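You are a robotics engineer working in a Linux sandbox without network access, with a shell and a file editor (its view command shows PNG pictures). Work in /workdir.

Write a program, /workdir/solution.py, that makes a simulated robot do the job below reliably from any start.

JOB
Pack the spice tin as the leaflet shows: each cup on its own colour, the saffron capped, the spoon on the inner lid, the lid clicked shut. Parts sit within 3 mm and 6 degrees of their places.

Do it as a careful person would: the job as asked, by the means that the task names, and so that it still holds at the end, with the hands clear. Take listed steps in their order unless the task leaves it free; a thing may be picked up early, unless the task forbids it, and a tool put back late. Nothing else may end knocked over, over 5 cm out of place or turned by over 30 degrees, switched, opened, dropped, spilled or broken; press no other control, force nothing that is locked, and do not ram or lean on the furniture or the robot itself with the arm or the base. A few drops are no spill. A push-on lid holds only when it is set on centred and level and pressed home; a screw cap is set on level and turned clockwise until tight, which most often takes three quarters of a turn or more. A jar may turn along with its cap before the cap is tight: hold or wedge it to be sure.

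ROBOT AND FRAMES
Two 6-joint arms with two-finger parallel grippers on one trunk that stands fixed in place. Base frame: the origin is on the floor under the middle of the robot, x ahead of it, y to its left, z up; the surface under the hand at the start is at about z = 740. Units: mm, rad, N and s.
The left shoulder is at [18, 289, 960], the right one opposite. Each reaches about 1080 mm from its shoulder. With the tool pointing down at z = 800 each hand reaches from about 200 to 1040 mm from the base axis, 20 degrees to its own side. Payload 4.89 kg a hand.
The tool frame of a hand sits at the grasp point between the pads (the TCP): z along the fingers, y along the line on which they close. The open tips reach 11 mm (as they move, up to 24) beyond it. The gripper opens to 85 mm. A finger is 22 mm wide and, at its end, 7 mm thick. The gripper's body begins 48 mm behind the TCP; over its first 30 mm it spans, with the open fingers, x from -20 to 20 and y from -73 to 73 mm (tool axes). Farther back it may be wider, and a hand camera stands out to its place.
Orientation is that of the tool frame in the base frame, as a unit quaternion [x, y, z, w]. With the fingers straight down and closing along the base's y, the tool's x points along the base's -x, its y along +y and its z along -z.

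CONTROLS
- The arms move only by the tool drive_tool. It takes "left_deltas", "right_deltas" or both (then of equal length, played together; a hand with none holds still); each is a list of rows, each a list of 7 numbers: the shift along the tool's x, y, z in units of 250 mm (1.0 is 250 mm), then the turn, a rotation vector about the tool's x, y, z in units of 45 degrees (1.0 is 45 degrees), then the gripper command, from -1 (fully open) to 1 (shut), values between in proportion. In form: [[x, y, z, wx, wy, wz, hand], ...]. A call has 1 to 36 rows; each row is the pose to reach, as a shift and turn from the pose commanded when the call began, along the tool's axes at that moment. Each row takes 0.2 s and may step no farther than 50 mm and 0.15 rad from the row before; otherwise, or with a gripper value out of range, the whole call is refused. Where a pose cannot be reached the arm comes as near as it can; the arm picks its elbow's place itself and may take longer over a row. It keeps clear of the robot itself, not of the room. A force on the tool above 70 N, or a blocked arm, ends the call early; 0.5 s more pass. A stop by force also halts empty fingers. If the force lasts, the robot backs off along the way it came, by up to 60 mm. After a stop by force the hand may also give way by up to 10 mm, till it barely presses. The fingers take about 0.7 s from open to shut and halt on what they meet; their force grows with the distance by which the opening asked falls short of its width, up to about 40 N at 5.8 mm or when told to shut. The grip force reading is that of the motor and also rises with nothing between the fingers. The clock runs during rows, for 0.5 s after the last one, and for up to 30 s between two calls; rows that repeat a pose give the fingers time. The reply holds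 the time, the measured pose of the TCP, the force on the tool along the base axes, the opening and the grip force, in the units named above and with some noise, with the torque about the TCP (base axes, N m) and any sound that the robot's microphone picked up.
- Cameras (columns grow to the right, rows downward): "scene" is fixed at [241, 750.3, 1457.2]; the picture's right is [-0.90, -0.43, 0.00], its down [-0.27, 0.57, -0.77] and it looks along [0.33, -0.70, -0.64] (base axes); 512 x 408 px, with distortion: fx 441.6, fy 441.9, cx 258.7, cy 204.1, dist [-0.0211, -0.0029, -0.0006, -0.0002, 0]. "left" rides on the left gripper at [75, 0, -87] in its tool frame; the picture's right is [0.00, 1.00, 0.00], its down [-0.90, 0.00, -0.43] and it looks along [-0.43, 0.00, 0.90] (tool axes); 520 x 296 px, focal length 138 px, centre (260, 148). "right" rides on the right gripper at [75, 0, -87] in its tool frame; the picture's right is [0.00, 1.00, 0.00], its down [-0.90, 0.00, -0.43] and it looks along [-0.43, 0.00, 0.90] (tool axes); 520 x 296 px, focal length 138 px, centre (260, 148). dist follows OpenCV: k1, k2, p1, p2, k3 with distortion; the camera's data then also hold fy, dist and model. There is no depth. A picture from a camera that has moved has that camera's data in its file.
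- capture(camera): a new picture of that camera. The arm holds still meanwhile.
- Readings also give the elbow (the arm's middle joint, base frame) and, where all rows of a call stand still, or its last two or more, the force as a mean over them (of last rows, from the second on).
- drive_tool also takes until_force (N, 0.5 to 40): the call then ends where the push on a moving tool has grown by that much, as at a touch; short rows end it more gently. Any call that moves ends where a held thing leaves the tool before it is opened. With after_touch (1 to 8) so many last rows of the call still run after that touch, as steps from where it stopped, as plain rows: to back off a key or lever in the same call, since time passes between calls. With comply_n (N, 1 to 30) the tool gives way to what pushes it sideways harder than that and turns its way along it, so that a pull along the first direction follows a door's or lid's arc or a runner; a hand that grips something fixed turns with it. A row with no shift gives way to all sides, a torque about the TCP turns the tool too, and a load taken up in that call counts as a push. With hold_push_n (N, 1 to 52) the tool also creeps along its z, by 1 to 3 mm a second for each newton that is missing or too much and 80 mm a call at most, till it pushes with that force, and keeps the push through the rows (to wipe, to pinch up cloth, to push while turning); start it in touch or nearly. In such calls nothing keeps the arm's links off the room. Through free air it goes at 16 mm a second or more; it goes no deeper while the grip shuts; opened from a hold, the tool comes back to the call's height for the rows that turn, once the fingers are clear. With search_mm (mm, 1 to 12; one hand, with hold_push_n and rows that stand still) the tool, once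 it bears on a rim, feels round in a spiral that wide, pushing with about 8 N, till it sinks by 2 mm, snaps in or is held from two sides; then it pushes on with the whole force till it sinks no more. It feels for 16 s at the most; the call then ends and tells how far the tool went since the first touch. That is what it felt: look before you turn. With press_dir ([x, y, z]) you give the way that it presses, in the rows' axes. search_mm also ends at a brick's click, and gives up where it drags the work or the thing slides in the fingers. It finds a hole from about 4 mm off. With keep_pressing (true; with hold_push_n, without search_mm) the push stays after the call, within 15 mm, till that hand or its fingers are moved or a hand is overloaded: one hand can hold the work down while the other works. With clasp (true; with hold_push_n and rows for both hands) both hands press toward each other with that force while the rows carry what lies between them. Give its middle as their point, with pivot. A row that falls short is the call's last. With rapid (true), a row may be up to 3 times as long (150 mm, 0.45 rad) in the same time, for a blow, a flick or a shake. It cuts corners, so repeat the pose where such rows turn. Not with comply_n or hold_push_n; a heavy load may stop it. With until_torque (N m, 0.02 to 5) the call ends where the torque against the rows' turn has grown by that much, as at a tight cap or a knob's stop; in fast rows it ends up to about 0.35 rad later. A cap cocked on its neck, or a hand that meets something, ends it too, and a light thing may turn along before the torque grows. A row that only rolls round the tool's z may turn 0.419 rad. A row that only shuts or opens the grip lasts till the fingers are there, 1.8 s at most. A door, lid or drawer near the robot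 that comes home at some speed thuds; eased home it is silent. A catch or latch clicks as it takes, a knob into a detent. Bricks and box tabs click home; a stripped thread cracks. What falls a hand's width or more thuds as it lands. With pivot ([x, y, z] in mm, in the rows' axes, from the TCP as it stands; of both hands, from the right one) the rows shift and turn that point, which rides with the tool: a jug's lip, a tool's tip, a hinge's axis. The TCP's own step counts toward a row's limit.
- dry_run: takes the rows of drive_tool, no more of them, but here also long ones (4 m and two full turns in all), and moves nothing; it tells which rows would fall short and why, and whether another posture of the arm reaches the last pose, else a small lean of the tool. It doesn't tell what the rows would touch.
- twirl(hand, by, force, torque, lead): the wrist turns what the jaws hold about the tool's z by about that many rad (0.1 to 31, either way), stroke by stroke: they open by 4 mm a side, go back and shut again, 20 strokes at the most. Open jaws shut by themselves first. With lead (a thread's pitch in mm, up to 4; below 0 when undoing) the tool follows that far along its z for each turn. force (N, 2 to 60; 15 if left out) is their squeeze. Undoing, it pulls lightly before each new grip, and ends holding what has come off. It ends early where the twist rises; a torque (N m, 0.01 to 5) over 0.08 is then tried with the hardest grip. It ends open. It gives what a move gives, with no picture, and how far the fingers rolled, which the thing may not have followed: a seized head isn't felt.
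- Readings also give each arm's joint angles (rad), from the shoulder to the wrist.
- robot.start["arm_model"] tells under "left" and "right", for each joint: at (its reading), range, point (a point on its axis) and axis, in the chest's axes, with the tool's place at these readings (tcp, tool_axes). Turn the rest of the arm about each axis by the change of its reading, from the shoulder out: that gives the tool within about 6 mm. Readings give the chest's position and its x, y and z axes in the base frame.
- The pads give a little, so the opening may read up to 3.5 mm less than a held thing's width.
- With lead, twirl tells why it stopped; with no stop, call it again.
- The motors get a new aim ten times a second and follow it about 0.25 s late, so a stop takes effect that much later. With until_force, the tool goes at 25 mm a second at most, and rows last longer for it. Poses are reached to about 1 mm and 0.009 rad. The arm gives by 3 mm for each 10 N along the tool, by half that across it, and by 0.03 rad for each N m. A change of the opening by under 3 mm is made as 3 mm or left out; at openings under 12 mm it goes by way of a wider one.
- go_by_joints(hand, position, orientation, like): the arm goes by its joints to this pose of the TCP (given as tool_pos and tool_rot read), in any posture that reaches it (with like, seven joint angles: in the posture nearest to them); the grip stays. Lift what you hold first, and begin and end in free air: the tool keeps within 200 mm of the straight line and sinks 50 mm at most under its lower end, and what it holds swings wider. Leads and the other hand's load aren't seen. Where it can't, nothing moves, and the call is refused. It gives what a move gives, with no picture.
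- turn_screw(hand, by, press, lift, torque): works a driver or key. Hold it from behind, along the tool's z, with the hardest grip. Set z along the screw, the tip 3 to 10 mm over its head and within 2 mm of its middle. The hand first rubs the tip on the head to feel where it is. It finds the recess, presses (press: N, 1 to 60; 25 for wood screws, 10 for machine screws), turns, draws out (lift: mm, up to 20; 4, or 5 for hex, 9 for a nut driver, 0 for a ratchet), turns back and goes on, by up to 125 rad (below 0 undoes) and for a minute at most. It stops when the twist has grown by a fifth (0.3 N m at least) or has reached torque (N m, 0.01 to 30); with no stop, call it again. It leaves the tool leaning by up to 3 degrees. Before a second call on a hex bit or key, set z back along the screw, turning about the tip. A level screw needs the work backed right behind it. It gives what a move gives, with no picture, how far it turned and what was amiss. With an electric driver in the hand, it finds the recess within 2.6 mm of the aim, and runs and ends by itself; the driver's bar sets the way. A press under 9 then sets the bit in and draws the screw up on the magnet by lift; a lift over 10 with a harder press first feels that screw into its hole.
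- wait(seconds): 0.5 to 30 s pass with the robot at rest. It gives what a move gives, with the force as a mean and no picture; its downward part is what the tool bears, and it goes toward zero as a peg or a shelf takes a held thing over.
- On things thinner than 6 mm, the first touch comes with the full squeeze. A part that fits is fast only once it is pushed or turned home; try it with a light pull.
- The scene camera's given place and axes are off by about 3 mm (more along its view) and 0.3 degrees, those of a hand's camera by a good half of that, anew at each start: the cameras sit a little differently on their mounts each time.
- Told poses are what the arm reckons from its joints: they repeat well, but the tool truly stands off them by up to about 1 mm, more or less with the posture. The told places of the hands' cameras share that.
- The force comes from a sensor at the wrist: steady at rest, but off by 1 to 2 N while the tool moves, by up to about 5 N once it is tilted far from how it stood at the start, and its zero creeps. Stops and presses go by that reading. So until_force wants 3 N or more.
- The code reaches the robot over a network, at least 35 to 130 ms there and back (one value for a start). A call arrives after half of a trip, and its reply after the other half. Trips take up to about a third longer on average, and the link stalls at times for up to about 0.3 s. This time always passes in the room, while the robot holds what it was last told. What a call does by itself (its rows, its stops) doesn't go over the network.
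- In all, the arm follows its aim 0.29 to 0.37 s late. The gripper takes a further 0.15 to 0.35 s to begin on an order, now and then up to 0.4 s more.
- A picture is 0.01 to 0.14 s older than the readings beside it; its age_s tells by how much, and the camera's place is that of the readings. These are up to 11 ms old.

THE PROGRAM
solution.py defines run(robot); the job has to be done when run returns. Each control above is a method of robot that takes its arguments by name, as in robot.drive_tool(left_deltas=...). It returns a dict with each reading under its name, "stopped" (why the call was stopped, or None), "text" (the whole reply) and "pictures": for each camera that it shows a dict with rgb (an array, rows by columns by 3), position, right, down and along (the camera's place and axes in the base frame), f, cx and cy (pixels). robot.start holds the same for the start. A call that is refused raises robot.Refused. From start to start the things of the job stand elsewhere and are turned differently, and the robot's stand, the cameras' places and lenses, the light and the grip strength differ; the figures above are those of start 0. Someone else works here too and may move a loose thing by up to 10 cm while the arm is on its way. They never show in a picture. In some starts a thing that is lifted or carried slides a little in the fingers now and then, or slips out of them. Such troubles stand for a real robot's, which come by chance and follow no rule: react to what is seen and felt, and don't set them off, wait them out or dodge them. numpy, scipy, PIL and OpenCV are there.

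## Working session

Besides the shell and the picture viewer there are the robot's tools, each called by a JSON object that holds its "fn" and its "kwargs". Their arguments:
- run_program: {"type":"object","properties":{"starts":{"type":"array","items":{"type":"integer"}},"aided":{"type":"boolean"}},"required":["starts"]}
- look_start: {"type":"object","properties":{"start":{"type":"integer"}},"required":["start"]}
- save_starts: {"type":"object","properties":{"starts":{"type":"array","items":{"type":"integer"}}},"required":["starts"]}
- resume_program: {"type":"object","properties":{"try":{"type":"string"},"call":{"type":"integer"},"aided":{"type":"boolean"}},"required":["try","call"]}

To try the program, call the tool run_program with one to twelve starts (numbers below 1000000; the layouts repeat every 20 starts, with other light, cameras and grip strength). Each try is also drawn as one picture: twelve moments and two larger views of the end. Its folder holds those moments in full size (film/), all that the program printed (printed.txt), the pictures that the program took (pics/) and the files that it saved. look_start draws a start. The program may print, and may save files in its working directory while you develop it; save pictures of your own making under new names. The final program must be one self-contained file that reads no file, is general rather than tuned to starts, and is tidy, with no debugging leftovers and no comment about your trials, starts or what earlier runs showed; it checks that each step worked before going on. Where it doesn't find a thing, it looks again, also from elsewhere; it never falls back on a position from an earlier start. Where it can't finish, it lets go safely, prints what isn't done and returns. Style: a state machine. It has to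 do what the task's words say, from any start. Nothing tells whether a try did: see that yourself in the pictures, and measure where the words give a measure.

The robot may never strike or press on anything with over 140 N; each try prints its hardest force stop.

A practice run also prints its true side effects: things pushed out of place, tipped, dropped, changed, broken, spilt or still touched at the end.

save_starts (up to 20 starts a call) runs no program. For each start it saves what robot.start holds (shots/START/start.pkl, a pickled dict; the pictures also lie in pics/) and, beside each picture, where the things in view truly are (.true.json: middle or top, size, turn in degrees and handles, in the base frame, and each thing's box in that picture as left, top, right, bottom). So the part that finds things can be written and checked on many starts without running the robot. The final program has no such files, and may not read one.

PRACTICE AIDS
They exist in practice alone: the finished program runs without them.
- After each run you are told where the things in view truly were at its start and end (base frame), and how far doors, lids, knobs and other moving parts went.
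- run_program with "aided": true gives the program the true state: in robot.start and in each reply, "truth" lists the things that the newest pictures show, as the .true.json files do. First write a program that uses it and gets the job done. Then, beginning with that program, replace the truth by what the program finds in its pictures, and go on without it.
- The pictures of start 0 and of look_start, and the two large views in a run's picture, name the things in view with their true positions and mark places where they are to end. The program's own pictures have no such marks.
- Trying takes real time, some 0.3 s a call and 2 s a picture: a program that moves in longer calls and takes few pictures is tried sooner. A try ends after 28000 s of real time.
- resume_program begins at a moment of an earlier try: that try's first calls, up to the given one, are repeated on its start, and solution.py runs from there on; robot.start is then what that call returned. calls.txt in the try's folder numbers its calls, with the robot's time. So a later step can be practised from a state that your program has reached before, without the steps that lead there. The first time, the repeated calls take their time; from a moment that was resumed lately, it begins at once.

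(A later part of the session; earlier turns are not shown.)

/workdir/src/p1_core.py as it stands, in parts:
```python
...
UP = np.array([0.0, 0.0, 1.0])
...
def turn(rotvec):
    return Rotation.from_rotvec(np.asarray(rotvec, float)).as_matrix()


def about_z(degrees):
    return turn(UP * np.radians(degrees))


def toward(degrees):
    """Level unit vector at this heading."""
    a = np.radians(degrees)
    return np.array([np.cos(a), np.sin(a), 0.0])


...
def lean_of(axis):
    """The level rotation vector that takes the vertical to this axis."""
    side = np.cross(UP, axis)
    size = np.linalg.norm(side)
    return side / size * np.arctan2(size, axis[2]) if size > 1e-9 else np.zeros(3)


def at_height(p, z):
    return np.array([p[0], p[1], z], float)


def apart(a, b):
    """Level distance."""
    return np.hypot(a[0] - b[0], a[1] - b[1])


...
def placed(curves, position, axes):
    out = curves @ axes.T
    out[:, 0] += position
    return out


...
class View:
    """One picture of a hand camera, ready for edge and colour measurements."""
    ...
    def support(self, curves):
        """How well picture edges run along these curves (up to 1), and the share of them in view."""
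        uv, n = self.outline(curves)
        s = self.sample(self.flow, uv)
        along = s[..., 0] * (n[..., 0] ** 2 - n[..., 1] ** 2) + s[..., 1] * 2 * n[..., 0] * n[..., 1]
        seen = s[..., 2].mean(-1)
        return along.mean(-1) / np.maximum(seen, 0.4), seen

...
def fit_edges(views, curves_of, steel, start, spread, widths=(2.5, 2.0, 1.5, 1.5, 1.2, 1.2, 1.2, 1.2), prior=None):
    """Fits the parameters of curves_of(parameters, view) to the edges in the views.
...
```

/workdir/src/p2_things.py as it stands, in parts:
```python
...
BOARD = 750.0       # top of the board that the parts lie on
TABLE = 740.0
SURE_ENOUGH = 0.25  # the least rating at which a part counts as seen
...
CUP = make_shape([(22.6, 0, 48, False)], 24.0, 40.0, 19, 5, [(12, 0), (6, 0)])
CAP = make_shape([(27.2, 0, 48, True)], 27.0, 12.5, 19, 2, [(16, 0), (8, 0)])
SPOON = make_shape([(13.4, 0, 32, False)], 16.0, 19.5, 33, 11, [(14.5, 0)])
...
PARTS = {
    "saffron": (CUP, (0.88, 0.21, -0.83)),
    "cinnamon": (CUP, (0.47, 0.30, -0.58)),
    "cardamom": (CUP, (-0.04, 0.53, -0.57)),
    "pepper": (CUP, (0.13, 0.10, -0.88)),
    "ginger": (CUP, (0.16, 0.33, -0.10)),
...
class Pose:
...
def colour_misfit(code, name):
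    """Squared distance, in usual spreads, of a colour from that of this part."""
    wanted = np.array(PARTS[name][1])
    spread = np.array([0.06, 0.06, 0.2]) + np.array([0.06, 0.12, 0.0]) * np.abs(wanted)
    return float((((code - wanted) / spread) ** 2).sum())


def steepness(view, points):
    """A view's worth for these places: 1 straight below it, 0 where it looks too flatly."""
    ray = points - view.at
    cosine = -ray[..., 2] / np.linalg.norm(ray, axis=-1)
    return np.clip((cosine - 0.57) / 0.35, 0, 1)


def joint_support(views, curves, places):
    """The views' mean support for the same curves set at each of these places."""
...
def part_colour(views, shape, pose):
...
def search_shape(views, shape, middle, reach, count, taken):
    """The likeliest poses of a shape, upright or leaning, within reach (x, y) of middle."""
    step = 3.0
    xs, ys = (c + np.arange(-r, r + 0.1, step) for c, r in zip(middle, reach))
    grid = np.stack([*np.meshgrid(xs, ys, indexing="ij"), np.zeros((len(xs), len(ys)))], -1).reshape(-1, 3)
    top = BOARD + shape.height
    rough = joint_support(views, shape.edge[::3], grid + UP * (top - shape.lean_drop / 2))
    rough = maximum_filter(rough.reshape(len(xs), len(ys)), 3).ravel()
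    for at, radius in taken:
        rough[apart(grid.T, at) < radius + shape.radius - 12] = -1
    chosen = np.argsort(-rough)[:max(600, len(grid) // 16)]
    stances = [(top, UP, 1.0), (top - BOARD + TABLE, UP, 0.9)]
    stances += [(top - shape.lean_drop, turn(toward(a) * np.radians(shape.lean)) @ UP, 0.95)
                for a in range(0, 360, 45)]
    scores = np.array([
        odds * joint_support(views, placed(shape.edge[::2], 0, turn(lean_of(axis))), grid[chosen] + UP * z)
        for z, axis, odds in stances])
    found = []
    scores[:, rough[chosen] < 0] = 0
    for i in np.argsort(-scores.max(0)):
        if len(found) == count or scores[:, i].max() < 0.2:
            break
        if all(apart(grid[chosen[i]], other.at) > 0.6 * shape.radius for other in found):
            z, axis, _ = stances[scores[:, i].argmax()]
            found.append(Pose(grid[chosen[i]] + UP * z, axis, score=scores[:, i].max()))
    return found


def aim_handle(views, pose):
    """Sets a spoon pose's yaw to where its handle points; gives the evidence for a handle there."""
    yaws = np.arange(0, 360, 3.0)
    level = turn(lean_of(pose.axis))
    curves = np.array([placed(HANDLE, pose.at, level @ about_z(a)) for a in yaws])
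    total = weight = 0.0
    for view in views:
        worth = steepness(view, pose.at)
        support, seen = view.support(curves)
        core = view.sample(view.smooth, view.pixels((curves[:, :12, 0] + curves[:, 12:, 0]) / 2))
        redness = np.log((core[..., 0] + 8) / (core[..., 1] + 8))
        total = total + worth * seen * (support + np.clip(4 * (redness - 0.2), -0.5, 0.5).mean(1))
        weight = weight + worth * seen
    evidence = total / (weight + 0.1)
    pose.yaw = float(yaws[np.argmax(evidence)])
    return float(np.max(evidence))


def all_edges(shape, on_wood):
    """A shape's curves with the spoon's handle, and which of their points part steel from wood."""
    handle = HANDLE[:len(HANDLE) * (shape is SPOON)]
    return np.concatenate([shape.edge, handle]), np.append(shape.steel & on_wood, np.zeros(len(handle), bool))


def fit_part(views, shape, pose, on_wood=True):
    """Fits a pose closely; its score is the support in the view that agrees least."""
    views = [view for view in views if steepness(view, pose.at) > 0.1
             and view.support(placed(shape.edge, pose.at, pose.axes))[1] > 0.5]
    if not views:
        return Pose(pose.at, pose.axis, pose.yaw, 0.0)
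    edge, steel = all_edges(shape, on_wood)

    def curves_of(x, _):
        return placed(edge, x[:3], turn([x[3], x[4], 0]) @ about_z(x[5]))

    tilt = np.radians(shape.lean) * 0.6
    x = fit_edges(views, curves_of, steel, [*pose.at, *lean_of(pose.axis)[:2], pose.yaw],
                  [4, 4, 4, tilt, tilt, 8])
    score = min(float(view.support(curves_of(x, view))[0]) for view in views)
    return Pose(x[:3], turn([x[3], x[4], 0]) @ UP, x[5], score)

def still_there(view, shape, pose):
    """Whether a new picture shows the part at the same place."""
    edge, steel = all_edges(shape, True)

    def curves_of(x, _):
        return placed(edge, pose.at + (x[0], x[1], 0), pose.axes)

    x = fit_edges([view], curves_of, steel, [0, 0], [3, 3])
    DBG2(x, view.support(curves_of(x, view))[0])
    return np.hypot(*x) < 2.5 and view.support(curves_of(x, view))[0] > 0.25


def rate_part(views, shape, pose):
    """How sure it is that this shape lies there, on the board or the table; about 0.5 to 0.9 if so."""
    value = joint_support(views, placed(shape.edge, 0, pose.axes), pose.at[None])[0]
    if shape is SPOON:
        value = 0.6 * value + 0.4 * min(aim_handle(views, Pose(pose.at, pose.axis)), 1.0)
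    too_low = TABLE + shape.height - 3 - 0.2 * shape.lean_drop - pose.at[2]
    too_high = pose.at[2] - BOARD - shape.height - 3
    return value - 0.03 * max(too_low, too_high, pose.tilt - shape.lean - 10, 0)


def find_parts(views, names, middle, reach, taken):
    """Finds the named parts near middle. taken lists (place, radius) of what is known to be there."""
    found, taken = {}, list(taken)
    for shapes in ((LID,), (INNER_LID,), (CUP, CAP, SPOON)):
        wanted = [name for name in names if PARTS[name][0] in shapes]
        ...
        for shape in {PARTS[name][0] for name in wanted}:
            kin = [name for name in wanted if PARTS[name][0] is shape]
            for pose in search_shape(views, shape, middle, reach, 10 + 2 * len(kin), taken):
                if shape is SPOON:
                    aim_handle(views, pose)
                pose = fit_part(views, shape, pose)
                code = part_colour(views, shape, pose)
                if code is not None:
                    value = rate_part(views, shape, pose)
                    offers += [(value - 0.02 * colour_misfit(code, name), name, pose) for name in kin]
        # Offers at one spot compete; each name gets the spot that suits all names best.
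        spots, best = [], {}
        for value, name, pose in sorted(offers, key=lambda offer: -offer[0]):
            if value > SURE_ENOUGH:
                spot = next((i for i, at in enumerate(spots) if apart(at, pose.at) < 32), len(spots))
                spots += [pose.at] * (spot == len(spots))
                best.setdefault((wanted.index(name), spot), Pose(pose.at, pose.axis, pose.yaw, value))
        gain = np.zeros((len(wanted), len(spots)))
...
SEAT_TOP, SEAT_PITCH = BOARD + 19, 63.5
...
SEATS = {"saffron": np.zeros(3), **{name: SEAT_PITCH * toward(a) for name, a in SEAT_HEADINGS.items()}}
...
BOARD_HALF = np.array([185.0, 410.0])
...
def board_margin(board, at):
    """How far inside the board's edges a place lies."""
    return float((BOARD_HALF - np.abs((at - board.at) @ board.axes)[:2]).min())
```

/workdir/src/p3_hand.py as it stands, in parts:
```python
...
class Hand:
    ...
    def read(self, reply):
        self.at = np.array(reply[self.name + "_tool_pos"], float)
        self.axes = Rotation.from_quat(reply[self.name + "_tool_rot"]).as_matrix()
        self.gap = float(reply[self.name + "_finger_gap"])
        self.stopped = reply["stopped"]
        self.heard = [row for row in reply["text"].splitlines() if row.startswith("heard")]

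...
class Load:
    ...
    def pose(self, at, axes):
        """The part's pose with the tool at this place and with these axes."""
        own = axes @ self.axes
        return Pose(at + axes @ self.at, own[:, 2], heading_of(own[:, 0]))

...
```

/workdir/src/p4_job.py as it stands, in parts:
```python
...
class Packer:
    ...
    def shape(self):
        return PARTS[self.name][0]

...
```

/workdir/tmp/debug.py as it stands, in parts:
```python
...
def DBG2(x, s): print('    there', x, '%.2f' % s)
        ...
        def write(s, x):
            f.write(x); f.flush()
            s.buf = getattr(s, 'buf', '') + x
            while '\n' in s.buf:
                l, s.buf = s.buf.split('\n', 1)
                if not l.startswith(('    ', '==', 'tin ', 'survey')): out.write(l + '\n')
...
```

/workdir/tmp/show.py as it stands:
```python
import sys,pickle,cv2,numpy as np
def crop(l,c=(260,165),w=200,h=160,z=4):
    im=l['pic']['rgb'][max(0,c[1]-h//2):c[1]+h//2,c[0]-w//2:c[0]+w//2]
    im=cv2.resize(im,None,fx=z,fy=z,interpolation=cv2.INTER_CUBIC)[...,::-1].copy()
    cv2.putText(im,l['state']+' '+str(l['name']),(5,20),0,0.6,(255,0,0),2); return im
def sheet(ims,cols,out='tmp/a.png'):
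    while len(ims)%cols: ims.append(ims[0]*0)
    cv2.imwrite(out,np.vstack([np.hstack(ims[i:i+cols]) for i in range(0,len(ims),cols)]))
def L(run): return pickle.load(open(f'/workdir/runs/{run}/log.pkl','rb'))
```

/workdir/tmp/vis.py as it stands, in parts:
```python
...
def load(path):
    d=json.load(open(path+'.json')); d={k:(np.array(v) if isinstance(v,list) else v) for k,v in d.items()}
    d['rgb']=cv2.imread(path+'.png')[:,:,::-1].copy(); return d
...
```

View /workdir/tmp/a.png

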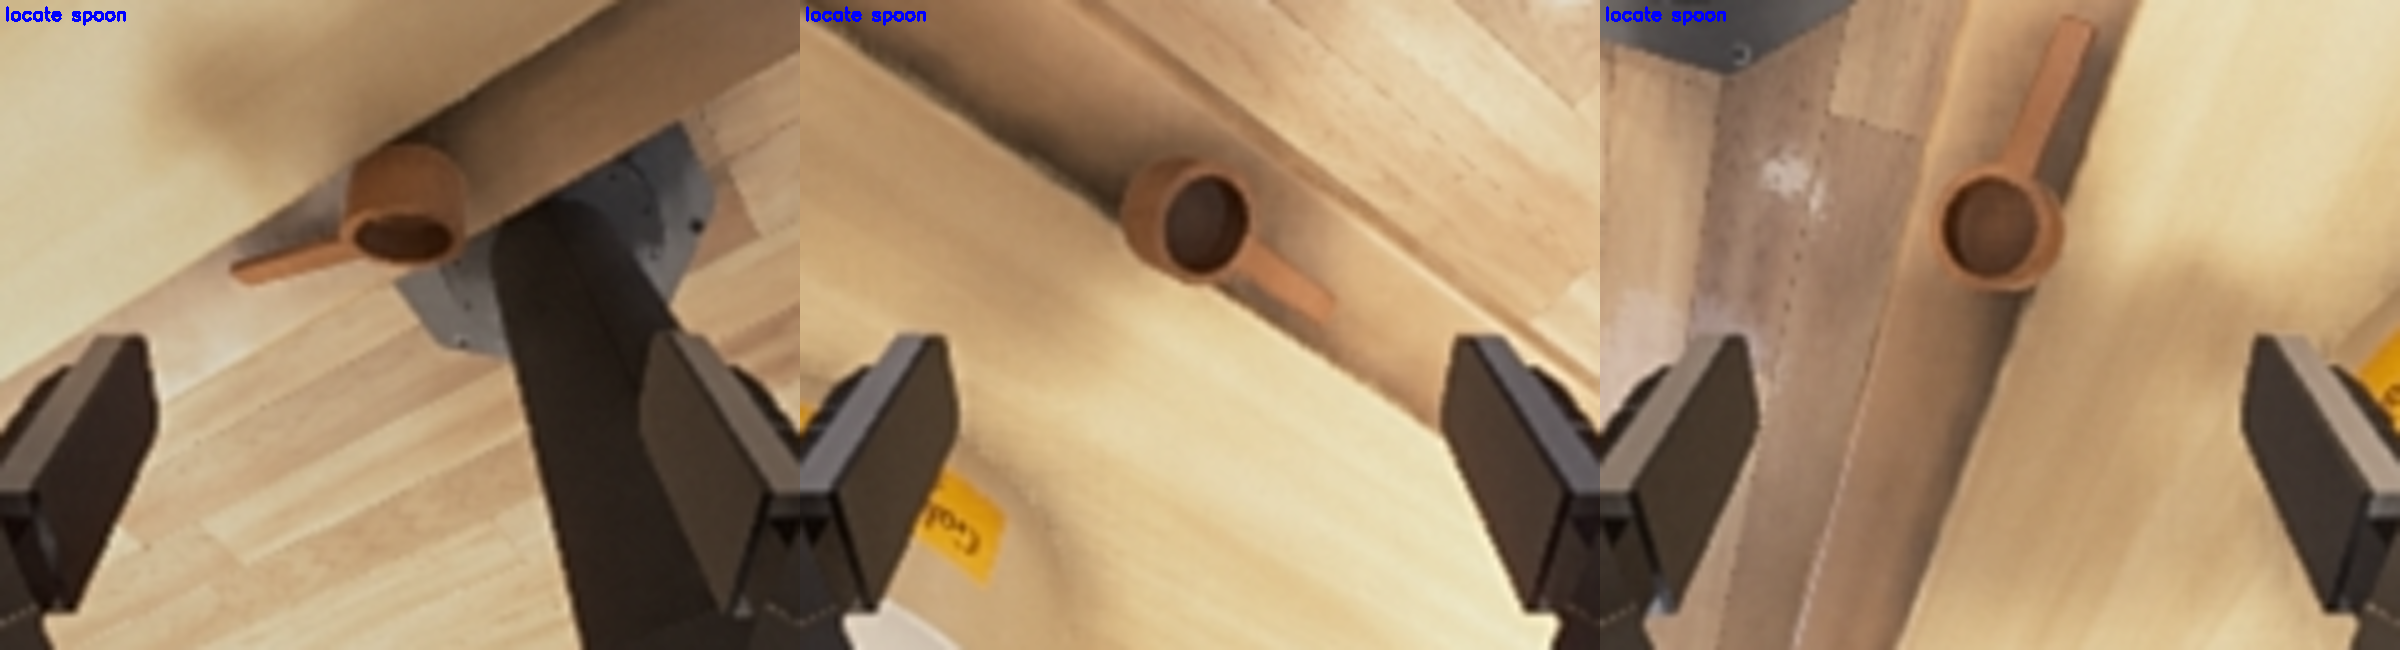

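```bash
cd /workdir && cat > tmp/t_ver.py <<'E'
import sys,glob; sys.path.insert(0,'tmp')
from show import *; from data import *
ns=lib('p0_head','p1_core','p2_things','p3_hand'); globals().update({k:v for k,v in ns.items() if not k.startswith('__')})
np.set_printoptions(precision=2,suppress=True,linewidth=200)
def fit2(views,shape,pose,g):
    edge,steel=all_edges(shape,False)
    def cv(x,_): return placed(edge*(1+x[5]/shape.radius),x[:3],turn([x[3],x[4],0]))
    t=np.radians(shape.lean)*.6
    x=fit_edges(views,cv,steel,[*pose.at,0,0,0],[4,4,4,t,t,g]); return x
R={}
for f in sorted(glob.glob('runs/01[12]*/log.pkl')):
    A=pickle.load(open(f,'rb')); i=0
    while i<len(A)-2:
        l=A[i]
        if l['state'] in('verify','locate') and l['name'] in SEATS and all(A[i+k]['state']==l['state'] for k in (1,2)):
            vs=[View(a['pic'],a['gap'],a['mount']) for a in A[i:i+3]]; i+=3
            t=A[i-1]['truth'][l['name']+' cup']; c=np.array(t['centre'])+(0,0,20)
            if t['tilt'] or apart(c,l['at'])>15: continue
            p=Pose(c,UP); row=[]
            for g in (1e-3,1.0):
                x=fit2(vs,CUP,p,g); row+=[x[2]-c[2],np.degrees(np.hypot(x[3],x[4])),apart(x,c)]
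            code=part_colour(vs,CUP,p)
            R.setdefault((l['state'],l['name']),[]).append(row+[x[5],*(code-PARTS[l['name']][1]),colour_misfit(code,l['name'])])
        else: i+=1
for k in sorted(R): a=np.array(R[k]); print(k,len(a),'\n  mean',a.mean(0),'\n  max ',np.abs(a).max(0))
E
python3 tmp/t_ver.py; grep -h slide runs/01[12]*/debug.txt | cut -c10-30 | tr -d '[]' | awk '{print $1,$2,$3}' | python3 -c "
import sys,numpy as np
a=np.array([[float(x) for x in l.split()[:3]] for l in sys.stdin if 'st' not in l]); print(len(a),a.std(0),a.min(0),a.max(0))"
```

```text
('locate', 'cardamom') 6 
  mean [-0.35  1.34  1.04 -0.11  1.06  1.08 -0.31 -0.    0.02 -0.06  0.37] 
  max  [0.91 2.27 1.7  0.81 1.58 1.7  0.76 0.02 0.04 0.2  1.13]
('locate', 'cinnamon') 3 
  mean [-0.45  1.01  0.79 -0.31  1.23  0.79 -0.17 -0.   -0.    0.01  0.12] 
  max  [0.71 1.59 1.01 0.45 1.7  0.97 0.3  0.02 0.04 0.04 0.21]
('locate', 'ginger') 8 
  mean [-0.51  0.98  0.97 -0.77  1.31  0.98  0.24  0.03  0.04 -0.09  0.76] 
  max  [0.9  1.27 1.41 1.19 2.16 1.46 0.4  0.07 0.06 0.18 1.61]
('locate', 'pepper') 6 
  mean [-0.13  0.77  0.91  0.12  0.73  0.89 -0.34  0.    0.   -0.06  0.98] 
  max  [0.64 2.35 1.37 0.85 2.05 1.39 0.58 0.03 0.04 0.37 3.6 ]
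('locate', 'saffron') 5 
  mean [-0.52  0.63  1.18 -0.23  0.68  1.2  -0.38  0.03  0.03 -0.09  0.66] 
  max  [1.28 1.27 1.55 0.7  1.19 1.56 0.75 0.11 0.05 0.14 1.48]
('locate', 'sugar') 13 
  mean [ 1.83  4.32  1.31  0.36  1.35  0.59  1.23  0.02  0.04 -0.14  1.09] 
  max  [3.57 8.51 2.11 1.03 3.25 2.17 2.04 0.09 0.06 0.18 2.85]
('locate', 'turmeric') 5 
  mean [-0.19  0.72  1.04  0.02  0.56  0.99 -0.2   0.04  0.13 -0.12  2.67] 
  max  [0.83 1.08 1.17 0.58 0.97 1.15 0.48 0.12 0.29 0.4  9.33]
('verify', 'cardamom') 6 
  mean [-0.03  1.62  0.82 -0.01  1.4   0.79  0.03 -0.01 -0.   -0.05  0.94] 
  max  [0.75 3.25 1.48 0.46 2.69 1.33 0.52 0.03 0.06 0.29 2.27]
('verify', 'cinnamon') 6 
  mean [-0.13  1.38  0.73 -0.17  1.45  0.7   0.04 -0.    0.01 -0.16  0.91] 
  max  [0.69 3.13 1.43 0.51 2.57 1.36 0.26 0.03 0.04 0.23 1.54]
('verify', 'ginger') 5 
  mean [ 0.96  2.48  1.03  0.1   1.81  1.24  1.03  0.04  0.05 -0.18  2.83] 
  max  [1.06 5.11 2.75 0.25 3.22 2.95 1.15 0.11 0.08 0.45 6.43]
('verify', 'pepper') 6 
  mean [-0.34  1.67  0.85 -0.05  0.87  0.81 -0.26 -0.01  0.01 -0.11  0.95] 
  max  [0.69 3.34 1.5  0.75 1.41 1.36 0.65 0.03 0.04 0.34 2.84]
('verify', 'saffron') 6 
  mean [-0.34  1.83  1.07  0.    0.94  1.08 -0.36  0.04  0.04 -0.08  1.28] 
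  max  [0.83 4.37 2.03 0.3  1.36 1.99 0.85 0.14 0.07 0.24 2.42]
('verify', 'sugar') 5 
  mean [ 2.79  3.15  1.18  0.61  1.09  0.8   1.71  0.03  0.03 -0.08  0.81] 
  max  [4.21 7.13 2.49 1.4  2.48 2.22 1.92 0.08 0.05 0.1  2.29]
('verify', 'turmeric') 5 
  mean [ 0.91  2.02  0.82  0.14  1.67  0.87  0.92  0.06  0.15 -0.17  3.27] 
  max  [1.63 2.99 1.68 0.66 2.9  1.62 1.18 0.12 0.24 0.29 5.97]
33 [0.24733659 0.55384125 1.08594832] [-0.6 -2.4 -3. ] [0.5 0.2 2.1]
```

```bash
cd /workdir && cp -r src tmp/src_012 && cat tmp/t_survey.py && python3 - <<'E'
import re
s=open('src/p2_things.py').read()
s=s.replace('''    def curves_of(x, _):
        return placed(edge, x[:3], turn([x[3], x[4], 0]) @ about_z(x[5]))

    tilt = np.radians(shape.lean) * 0.6
    x = fit_edges(views, curves_of, steel, [*pose.at, *lean_of(pose.axis)[:2], pose.yaw],
                  [4, 4, 4, tilt, tilt, 8])
''','''    # The size is fitted too, since either side of a thin rim may be the one that shows.
    def curves_of(x, _):
        return placed(edge * (x[6], x[6], 1), x[:3], turn([x[3], x[4], 0]) @ about_z(x[5]))

    tilt = np.radians(shape.lean) * 0.6
    x = fit_edges(views, curves_of, steel, [*pose.at, *lean_of(pose.axis)[:2], pose.yaw, 1.0],
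                  [4, 4, 4, tilt, tilt, 8, 0.04 if shape is CUP else 1e-4])
''')
open('src/p2_things.py','w').write(s)
E
time python3 tmp/t_survey.py 2>&1 | tail -30
```

```text
import sys,time; sys.path.insert(0,'tmp')
from data import *
ns=lib('p0_head','p1_core','p2_things'); globals().update(ns)
np.set_printoptions(precision=2,suppress=True,linewidth=200)
for s,L in logs():
    M=mounts(ns,L)
    ls=[l for l in L if l['tag']=='survey']; T=ls[0]['truth']; board=np.array(T['spice board']['centre']); tin=np.array(T['spice tin']['centre'])
    V=[View(l['pic'],85,M[l['hand']]) for l in ls]
    t0=time.time(); F=find_parts(V,list(PARTS),tin[:2]+[-30,0],(230,520),[(tin,100)]); dt=time.time()-t0
    out=[]
    for tn,n in NAME.items():
        c,ax=true_top(T[tn],board)
        if n not in F: out.append(f'{n} MISSING'); continue
        e=np.linalg.norm(F[n].at-c); a=np.degrees(np.arccos(min(1,F[n].axis@ax)))
        extra=' yaw%.0f'%wrap(F[n].yaw-T[tn]['yaw']) if n=='spoon' else ''
        out.append('%s %.2f'%(n[:4],F[n].score)+(' ERR %.0fmm %.0fdeg'%(e,a) if e>4 or a>7 else '')+extra)
    print(s,'%.0fs'%dt,'|'.join(out))
20 5s cap 0.55|spoo 0.83 yaw1|inne 0.55|lid 0.68|saff 0.82|cinn 0.76|card 0.74|pepp 0.85|ging 0.58|turm 0.68|suga 0.47 ERR 4mm 10deg
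31 5s cap 0.55|spoo 0.84 ERR 7mm 21deg yaw6|inne 0.65|lid 0.68|saff 0.85|cinn 0.87|card 0.77|pepp 0.89|ging 0.55 ERR 12mm 15deg|turm 0.76|suga 0.56
1 6s cap 0.51|spoo 0.82 yaw0|inne 0.59|lid 0.71|saff 0.83|cinn 0.89|card 0.79|pepp 0.91|ging 0.64|turm 0.71|suga 0.64
14 6s cap 0.52|spoo 0.87 yaw1|inne 0.50|lid 0.71|saff 0.86|cinn 0.89|card 0.80|pepp 0.89|ging 0.61|turm 0.70|suga 0.62
16 6s cap 0.47|spoo 0.83 ERR 1mm 8deg yaw-0|inne 0.61|lid 0.70|saff 0.89|cinn 0.87|card 0.77|pepp 0.90|ging 0.64|turm 0.72|suga 0.48
17 6s cap 0.50|spoo 0.87 yaw-0|inne 0.57|lid 0.66|saff 0.82|cinn 0.88|card 0.82|pepp 0.88|ging 0.58|turm 0.76|suga 0.46 ERR 1mm 17deg
18 6s cap 0.48|spoo 0.88 ERR 9mm 17deg yaw5|inne 0.54|lid 0.71|saff 0.87|cinn 0.88|card 0.85|pepp 0.87|ging 0.63|turm 0.85|suga 0.64
19 6s cap 0.53|spoo 0.85 yaw0|inne 0.62|lid 0.67|saff 0.87|cinn 0.80|card 0.73|pepp 0.86|ging 0.73|turm 0.80|suga 0.51
22 6s cap 0.47|spoo 0.82 yaw-1|inne 0.54|lid 0.68|saff 0.86|cinn 0.87|card 0.79|pepp 0.88|ging 0.64|turm 0.79|suga 0.48 ERR 5mm 13deg
25 6s cap 0.50|spoo 0.77 yaw-1|inne 0.54|lid 0.74|saff 0.84|cinn 0.88|card 0.85|pepp 0.86|ging 0.58|turm 0.63|suga 0.58
3 6s cap 0.49|spoo 0.87 yaw0|inne 0.52|lid 0.66|saff 0.85|cinn 0.86|card 0.78|pepp 0.89|ging 0.63|turm 0.68|suga 0.55 ERR 5mm 14deg
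32 6s cap 0.54|spoo 0.88 yaw-1|inne 0.50|lid 0.73|saff 0.88|cinn 0.86|card 0.77|pepp 0.85|ging 0.71|turm 0.77|suga 0.56
8 6s cap 0.55|spoo 0.86 yaw0|inne 0.61|lid 0.75|saff 0.83|cinn 0.85|card 0.82|pepp 0.89|ging 0.71|turm 0.73|suga 0.66
9 6s cap 0.55|spoo 0.86 yaw-1|inne 0.60|lid 0.76|saff 0.88|cinn 0.88|card 0.84|pepp 0.88|ging 0.80|turm 0.83|suga 0.62
real	1m29.039s
user	1m26.398s
sys	0m4.233s
```

```bash
cd /workdir && python3 - <<'E'
s=open('src/p2_things.py').read()
s=s.replace('''def still_there(view, shape, pose):
    """Whether a new picture shows the part at the same place."""
    edge, steel = all_edges(shape, True)
''','''def still_there(view, shape, pose, on_wood):
    """Whether a new picture shows the part at the same place."""
    edge, steel = all_edges(shape, on_wood)
''')
s=s.replace("    DBG2(x, view.support(curves_of(x, view))[0])\n","")
s=s.replace('''def rate_part(views, shape, pose):
    """How sure it is that this shape lies there, on the board or the table; about 0.5 to 0.9 if so."""
    value = joint_support(views, placed(shape.edge, 0, pose.axes), pose.at[None])[0]
    if shape is SPOON:
        value = 0.6 * value + 0.4 * min(aim_handle(views, Pose(pose.at, pose.axis)), 1.0)
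    too_low = TABLE + shape.height - 3 - 0.2 * shape.lean_drop - pose.at[2]
    too_high = pose.at[2] - BOARD - shape.height - 3
    return value - 0.03 * max(too_low, too_high, pose.tilt - shape.lean - 10, 0)
''','''def rate_part(views, shape, pose):
    """How sure it is that this shape lies there; about 0.5 to 0.9 if so."""
    value = joint_support(views, placed(shape.edge, 0, pose.axes), pose.at[None])[0]
    if shape is SPOON:
        value = 0.6 * value + 0.4 * min(aim_handle(views, Pose(pose.at, pose.axis)), 1.0)
    return value


def off_stance(shape, pose):
    """By how many mm or degrees a pose is not that of a part standing on the board or the table."""
    too_low = TABLE + shape.height - 3 - 0.2 * shape.lean_drop - pose.at[2]
    too_high = pose.at[2] - BOARD - shape.height - 3
    return max(too_low, too_high, pose.tilt - shape.lean - 10, 0)
''')
s=s.replace("value = rate_part(views, shape, pose)\n","value = rate_part(views, shape, pose) - 0.03 * off_stance(shape, pose)\n")
s=s.replace('''    return found


# ------------------------------------------------------------------ the tin
''','''    return found


def leaning_axes(tilts):
    """Axes evenly spread over cones with these tilts."""
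    return [turn(toward(a) * np.radians(tilt)) @ UP for tilt in tilts
            for a in np.linspace(0, 360, max(1, round(2 * np.pi * tilt / tilts[1])), endpoint=False)]


def find_fallen(views, name, middle, reach, others):
    """Finds a part that may lie at any height and tilt near middle. others are the places of look-alikes."""
    shape = PARTS[name][0]
    span = np.arange(-reach, reach + 0.1, 3.0)
    heights = np.arange(TABLE - 8, middle[2] - shape.height + 25, 4.0) + shape.height
    grid = np.stack(np.meshgrid(middle[0] + span, middle[1] + span, heights, indexing="ij"), -1)
    places = grid.reshape(-1, 3)
    # The smallest circle changes least with the tilt, so it is looked for first.
    radii = np.hypot(*shape.edge[:, 0, :2].T)
    mark = shape.edge[radii < radii.min() + 1]
    lift = mark[0, 0, 2]
    mark = placed(mark[::len(mark) // 16], -lift * UP, np.eye(3))
    axes = leaning_axes((0, 24))
    rough = np.max([joint_support(views, placed(mark, 0, turn(lean_of(axis))), places + lift * UP)
                    for axis in axes], 0)
    peaks = np.flatnonzero(rough == maximum_filter(rough.reshape(grid.shape[:3]), 5).ravel())
    axes = leaning_axes(np.arange(0, 46, 4 if shape.crown else 11))
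    offers = []
    for at in places[peaks[np.argsort(-rough[peaks])[:40]]]:
        poses = [Pose(at + lift * (UP - axis), axis) for axis in axes]
        curves = np.array([placed(shape.edge, pose.at, pose.axes) for pose in poses])
        pose = poses[np.argmax(sum(np.prod(view.support(curves), 0) for view in views))]
        if shape is SPOON:
            aim_handle(views, pose)
        pose = fit_part(views, shape, pose, on_wood=False)
        code = part_colour(views, shape, pose)
        if code is not None and pose.score > 0.15 and all(np.linalg.norm(pose.at - at) > 8 for at in others):
            pose.score = rate_part(views, shape, pose) - 0.015 * colour_misfit(code, name)
            offers.append(pose)
    return max((pose for pose in offers if pose.score > SURE_ENOUGH), key=lambda pose: pose.score, default=None)


# ------------------------------------------------------------------ the tin
''')
s=s.replace('''    return float((BOARD_HALF - np.abs((at - board.at) @ board.axes)[:2]).min())''','''    return (BOARD_HALF - np.abs((at - board.at) @ board.axes)[..., :2]).min(-1)''')
open('src/p2_things.py','w').write(s)
E
cat > tmp/t_fall.py <<'E'
import sys,glob,time; sys.path.insert(0,'tmp')
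from show import *; from data import *
ns=lib('p0_head','p1_core','p2_things','p3_hand'); globals().update({k:v for k,v in ns.items() if not k.startswith('__')})
np.set_printoptions(precision=1,suppress=True,linewidth=200)
TN={v:k for k,v in NAME.items()}
def test(A,i,z=None,reach=120):
    l=A[i]; n=l['name']; vs=[View(a['pic'],a['gap'],a['mount']) for a in A[i:i+3]]
    T=A[i+2]['truth']; tin=Pose(l['tin'][0],UP,l['tin'][1])
    others=[v[0] for k,v in l['loose'].items() if k!=n]+[tin.at+v for k,v in l['packed'].items() if not(n=='cap' and k=='saffron')]+[at_height(tin.at+tin.axes@s,SEAT_TOP) for s in SEATS.values()]
    if PARTS[n][0] not in (CUP,CAP): others=[]
    t0=time.time(); p=find_fallen(vs,n,at_height(l['at'],z or 862),reach,others); t=T[TN[n]]
    print(l['state'],n,'%.1fs'%(time.time()-t0),None if p is None else '%s tilt %.0f yaw %.0f sc %.2f'%(p.at,p.tilt,p.yaw,p.score),'TRUE',t['centre'],t['tilt'],t['foot_top_z'])
if __name__=='__main__':
    test(L('012_start4'),22); test(L('012_start16'),67)
    A=L('012_start2'); i=0
    while i<len(A)-2:
        if A[i]['state'] in('verify','locate'): test(A,i); i+=3
        else: i+=1
E
python3 tmp/t_fall.py
```

```text
locate saffron 6.0s [498.6  89.9 807.8] tilt 1 yaw 0 sc 0.85 TRUE [499.0, 90.0, 788.0] 0 [768.0, 808.0]
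locate ginger 5.4s [625.1  60.3 794.8] tilt 1 yaw -0 sc 0.73 TRUE [627.0, 60.0, 774.0] 0 [754.0, 794.0]
locate saffron 5.3s [525.9 272.8 789.4] tilt 0 yaw 0 sc 0.91 TRUE [526.0, 272.0, 770.0] 0 [750.0, 790.0]
verify saffron 6.0s [689.2  61.7 793.8] tilt 1 yaw -0 sc 0.88 TRUE [690.0, 61.0, 774.0] 0 [754.0, 794.0]
locate cap 7.4s [938.   17.1 815.5] tilt 32 yaw 0 sc 0.69 TRUE [820.0, -60.0, 756.0] 0 [750.0, 763.0]
verify cap 8.0s [689.1  60.7 797.2] tilt 0 yaw -1 sc 0.63 TRUE [690.0, 61.0, 790.0] 0 [784.0, 797.0]
locate cinnamon 5.2s [ 540.4 -274.   789.7] tilt 1 yaw 0 sc 0.91 TRUE [541.0, -274.0, 770.0] 0 [750.0, 790.0]
verify cinnamon 5.2s [720.8 116.3 793.7] tilt 2 yaw -0 sc 0.85 TRUE [721.0, 116.0, 774.0] 0 [754.0, 794.0]
locate cardamom 4.5s [524.9 411.1 789.2] tilt 1 yaw 0 sc 0.91 TRUE [525.0, 410.0, 770.0] 0 [750.0, 790.0]
verify cardamom 6.0s [753.   60.5 793.6] tilt 2 yaw -0 sc 0.88 TRUE [753.0, 60.0, 774.0] 0 [754.0, 794.0]
locate pepper 5.5s [501.5 -73.5 789.7] tilt 1 yaw 0 sc 0.86 TRUE [502.0, -74.0, 770.0] 0 [750.0, 790.0]
verify pepper 6.4s [720.7   5.1 793.3] tilt 1 yaw -0 sc 0.87 TRUE [721.0, 5.0, 774.0] 0 [754.0, 794.0]
locate ginger 5.6s [529.7 150.6 789.3] tilt 1 yaw -0 sc 0.78 TRUE [530.0, 150.0, 770.0] 0 [750.0, 790.0]
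verify ginger 6.7s [656.7   5.8 794.2] tilt 1 yaw -0 sc 0.79 TRUE [657.0, 6.0, 774.0] 0 [754.0, 794.0]
locate turmeric 5.5s [ 535.  -173.5  789.4] tilt 1 yaw -0 sc 0.74 TRUE [536.0, -174.0, 770.0] 0 [750.0, 790.0]
verify turmeric 6.7s [626.   61.9 793.4] tilt 1 yaw -0 sc 0.77 TRUE [626.0, 62.0, 774.0] 0 [754.0, 794.0]
locate sugar 5.7s [819.8 180.2 789.4] tilt 1 yaw -0 sc 0.77 TRUE [820.0, 180.0, 770.0] 0 [750.0, 790.0]
verify sugar 6.7s [683.3  56.9 820. ] tilt 25 yaw 0 sc 0.80 TRUE [657.0, 116.0, 774.0] 0 [754.0, 794.0]
locate inner lid 9.2s [ 747.3 -287.   753.5] tilt 0 yaw 1 sc 0.71 TRUE [748.0, -287.0, 758.0] 0 [750.0, 767.0]
verify inner lid 11.6s [688.4  60.3 808. ] tilt 1 yaw -5 sc 0.84 TRUE [690.0, 61.0, 808.0] 0 [800.0, 817.0]
locate spoon 7.9s [560.   13.6 769.1] tilt 2 yaw 189 sc 0.93 TRUE [540.0, 10.0, 760.0] 0 [750.0, 769.0]
verify spoon 9.8s [688.6  62.6 822. ] tilt 3 yaw 269 sc 0.92 TRUE [689.0, 42.0, 813.0] 0 [803.0, 822.0]
locate lid 7.4s [777.  438.5 781.4] tilt 5 yaw 3 sc 0.82 TRUE [777.0, 438.0, 779.0] 5 [738.0, 819.0]
verify lid 10.7s [689.7  60.7 827.6] tilt 0 yaw 3 sc 0.73 TRUE [690.0, 60.0, 825.0] 0 [796.0, 854.0]
```

```bash
cd /workdir && python3 - <<'E'
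s=open('src/p2_things.py').read()
s=s.replace('''        if code is not None and pose.score > 0.15 and all(np.linalg.norm(pose.at - at) > 8 for at in others):
            pose.score = rate_part(views, shape, pose) - 0.015 * colour_misfit(code, name)
            offers.append(pose)
''','''        if code is not None and all(np.linalg.norm(pose.at - at) > 8 for at in others):
            # Only views from several sides tell a height, so each one that does not show it counts against it.
            curves = placed(all_edges(shape, False)[0], pose.at, pose.axes)
            support = [np.prod(view.support(curves)) * (steepness(view, pose.at) > 0) for view in views]
            pose.score = np.mean(np.sort(support)[:-1]) - 0.015 * colour_misfit(code, name)
            offers.append(pose)
''')
open('src/p2_things.py','w').write(s)
s=open('tmp/t_fall.py').read()
s=s.replace("A=L('012_start2')","A=L(sys.argv[1])")
open('tmp/t_fall.py','w').write(s)
E
(python3 tmp/t_fall.py 012_start2 > tmp/o1.txt &  python3 tmp/t_fall.py 011_start14 > tmp/o2.txt; wait; cat tmp/o1.txt; tail -n +3 tmp/o2.txt)
```

```text
locate saffron 8.0s [498.6  89.9 807.8] tilt 1 yaw 0 sc 0.65 TRUE [499.0, 90.0, 788.0] 0 [768.0, 808.0]
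locate ginger 7.2s [625.1  60.3 794.8] tilt 1 yaw -0 sc 0.73 TRUE [627.0, 60.0, 774.0] 0 [754.0, 794.0]
locate saffron 7.7s [525.9 272.8 789.4] tilt 0 yaw 0 sc 0.94 TRUE [526.0, 272.0, 770.0] 0 [750.0, 790.0]
verify saffron 9.1s [689.2  61.7 793.8] tilt 1 yaw -0 sc 0.91 TRUE [690.0, 61.0, 774.0] 0 [754.0, 794.0]
locate cap 9.6s [819.4 -60.  762.4] tilt 1 yaw 0 sc 0.66 TRUE [820.0, -60.0, 756.0] 0 [750.0, 763.0]
verify cap 10.8s [689.1  60.7 797.2] tilt 0 yaw -1 sc 0.60 TRUE [690.0, 61.0, 790.0] 0 [784.0, 797.0]
locate cinnamon 7.1s [ 540.4 -274.   789.7] tilt 1 yaw 0 sc 0.94 TRUE [541.0, -274.0, 770.0] 0 [750.0, 790.0]
verify cinnamon 8.9s [720.8 116.3 793.7] tilt 2 yaw -0 sc 0.86 TRUE [721.0, 116.0, 774.0] 0 [754.0, 794.0]
locate cardamom 7.4s [524.9 411.1 789.2] tilt 1 yaw 0 sc 0.94 TRUE [525.0, 410.0, 770.0] 0 [750.0, 790.0]
verify cardamom 8.4s [753.   60.5 793.6] tilt 2 yaw -0 sc 0.91 TRUE [753.0, 60.0, 774.0] 0 [754.0, 794.0]
locate pepper 7.6s [501.5 -73.5 789.7] tilt 1 yaw 0 sc 0.89 TRUE [502.0, -74.0, 770.0] 0 [750.0, 790.0]
verify pepper 9.2s [720.7   5.1 793.3] tilt 1 yaw -0 sc 0.89 TRUE [721.0, 5.0, 774.0] 0 [754.0, 794.0]
locate ginger 8.0s [529.7 150.6 789.3] tilt 1 yaw -0 sc 0.77 TRUE [530.0, 150.0, 770.0] 0 [750.0, 790.0]
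verify ginger 8.5s [656.7   5.8 794.2] tilt 1 yaw -0 sc 0.82 TRUE [657.0, 6.0, 774.0] 0 [754.0, 794.0]
locate turmeric 7.6s [ 535.  -173.5  789.4] tilt 1 yaw -0 sc 0.77 TRUE [536.0, -174.0, 770.0] 0 [750.0, 790.0]
verify turmeric 9.2s [626.   61.9 793.4] tilt 1 yaw -0 sc 0.78 TRUE [626.0, 62.0, 774.0] 0 [754.0, 794.0]
locate sugar 8.4s [819.8 180.2 789.4] tilt 1 yaw -0 sc 0.78 TRUE [820.0, 180.0, 770.0] 0 [750.0, 790.0]
verify sugar 9.4s [657.  116.3 794.1] tilt 0 yaw -0 sc 0.81 TRUE [657.0, 116.0, 774.0] 0 [754.0, 794.0]
locate inner lid 12.4s [ 747.3 -287.   753.5] tilt 0 yaw 1 sc 0.63 TRUE [748.0, -287.0, 758.0] 0 [750.0, 767.0]
verify inner lid 15.6s [688.4  60.3 808. ] tilt 1 yaw -5 sc 0.75 TRUE [690.0, 61.0, 808.0] 0 [800.0, 817.0]
locate spoon 11.0s [560.   13.6 769.1] tilt 2 yaw 189 sc 0.83 TRUE [540.0, 10.0, 760.0] 0 [750.0, 769.0]
verify spoon 13.9s [688.6  62.6 822. ] tilt 3 yaw 269 sc 0.82 TRUE [689.0, 42.0, 813.0] 0 [803.0, 822.0]
locate lid 9.8s [777.  438.5 781.4] tilt 5 yaw 3 sc 0.75 TRUE [777.0, 438.0, 779.0] 5 [738.0, 819.0]
verify lid 13.2s [689.7  60.7 827.6] tilt 0 yaw 3 sc 0.67 TRUE [690.0, 60.0, 825.0] 0 [796.0, 854.0]
locate saffron 7.1s [729.9  64.1 790.7] tilt 0 yaw 0 sc 0.92 TRUE [731.0, 63.0, 770.0] 0 [750.0, 790.0]
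verify saffron 9.0s [739.3 -88.4 794.3] tilt 0 yaw -0 sc 0.88 TRUE [740.0, -89.0, 774.0] 0 [754.0, 794.0]
locate cap 9.4s [ 869.3 -208.7  762.4] tilt 1 yaw 0 sc 0.66 TRUE [870.0, -210.0, 756.0] 0 [750.0, 763.0]
verify cap 11.1s [739.1 -88.2 797.2] tilt 1 yaw -1 sc 0.41 TRUE [740.0, -89.0, 790.0] 0 [784.0, 797.0]
locate cinnamon 6.9s [ 685.  -522.3  785.1] tilt 17 yaw 0 sc 0.95 TRUE [686.0, -518.0, 766.0] 16 [739.0, 792.0]
verify cinnamon 8.3s [770.4 -32.4 794. ] tilt 1 yaw -0 sc 0.90 TRUE [771.0, -33.0, 774.0] 0 [754.0, 794.0]
locate cardamom 7.3s [615.6 308.  790.6] tilt 0 yaw 0 sc 0.93 TRUE [617.0, 307.0, 770.0] 0 [750.0, 790.0]
verify cardamom 8.2s [803.  -88.1 794.3] tilt 1 yaw -0 sc 0.84 TRUE [804.0, -89.0, 774.0] 0 [754.0, 794.0]
locate pepper 6.5s [ 572.3 -350.1  790.2] tilt 1 yaw 0 sc 0.95 TRUE [573.0, -351.0, 770.0] 0 [750.0, 790.0]
verify pepper 9.4s [ 771.1 -143.9  794.4] tilt 1 yaw -0 sc 0.92 TRUE [772.0, -145.0, 774.0] 0 [754.0, 794.0]
locate ginger 8.4s [592.1  48.1 789.7] tilt 2 yaw -0 sc 0.80 TRUE [593.0, 47.0, 770.0] 0 [750.0, 790.0]
locate ginger 7.4s [594.2  50.1 789.6] tilt 2 yaw -0 sc 0.81 TRUE [595.0, 49.0, 770.0] 0 [750.0, 790.0]
verify ginger 8.7s [ 708.3 -143.9  794.1] tilt 1 yaw -0 sc 0.83 TRUE [709.0, -144.0, 774.0] 0 [754.0, 794.0]
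locate turmeric 8.1s [ 584.8 -123.8  790.9] tilt 1 yaw 0 sc 0.36 TRUE [586.0, -124.0, 770.0] 0 [750.0, 790.0]
locate turmeric 8.2s [ 585.2 -123.2  790.2] tilt 1 yaw 0 sc 0.86 TRUE [586.0, -124.0, 770.0] 0 [750.0, 790.0]
locate turmeric 7.9s [ 603.  -142.9  790.2] tilt 1 yaw -0 sc 0.83 TRUE [604.0, -143.0, 770.0] 0 [750.0, 790.0]
locate turmeric 7.7s [ 603.  -142.9  790.3] tilt 0 yaw 0 sc 0.84 TRUE [604.0, -143.0, 770.0] 0 [750.0, 790.0]
verify turmeric 9.2s [675.6 -90.2 794.3] tilt 2 yaw -0 sc 0.87 TRUE [677.0, -91.0, 774.0] 0 [754.0, 794.0]
locate sugar 8.5s [870.   31.6 790. ] tilt 1 yaw -0 sc 0.68 TRUE [870.0, 30.0, 770.0] 0 [750.0, 790.0]
verify sugar 9.2s [708.9 -32.4 794.1] tilt 0 yaw -0 sc 0.71 TRUE [709.0, -33.0, 774.0] 0 [754.0, 794.0]
locate inner lid 12.4s [ 794.7 -364.   753.3] tilt 0 yaw 2 sc 0.48 TRUE [795.0, -365.0, 758.0] 0 [750.0, 767.0]
verify inner lid 15.7s [738.3 -88.7 808.1] tilt 2 yaw -5 sc 0.74 TRUE [739.0, -89.0, 808.0] 0 [800.0, 817.0]
locate spoon 10.3s [ 569.6 -250.   768.8] tilt 1 yaw 344 sc 0.86 TRUE [589.0, -256.0, 760.0] 0 [750.0, 769.0]
verify spoon 11.9s [738.5 -88.  821.6] tilt 4 yaw 269 sc 0.83 TRUE [739.0, -109.0, 813.0] 0 [803.0, 822.0]
locate lid 7.5s [774.  211.3 781.6] tilt 0 yaw 1 sc 0.68 TRUE [774.0, 210.0, 779.0] 0 [750.0, 808.0]
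verify lid 10.6s [740.1 -88.6 827.4] tilt 0 yaw 1 sc 0.65 TRUE [740.0, -89.0, 825.0] 0 [796.0, 854.0]
```

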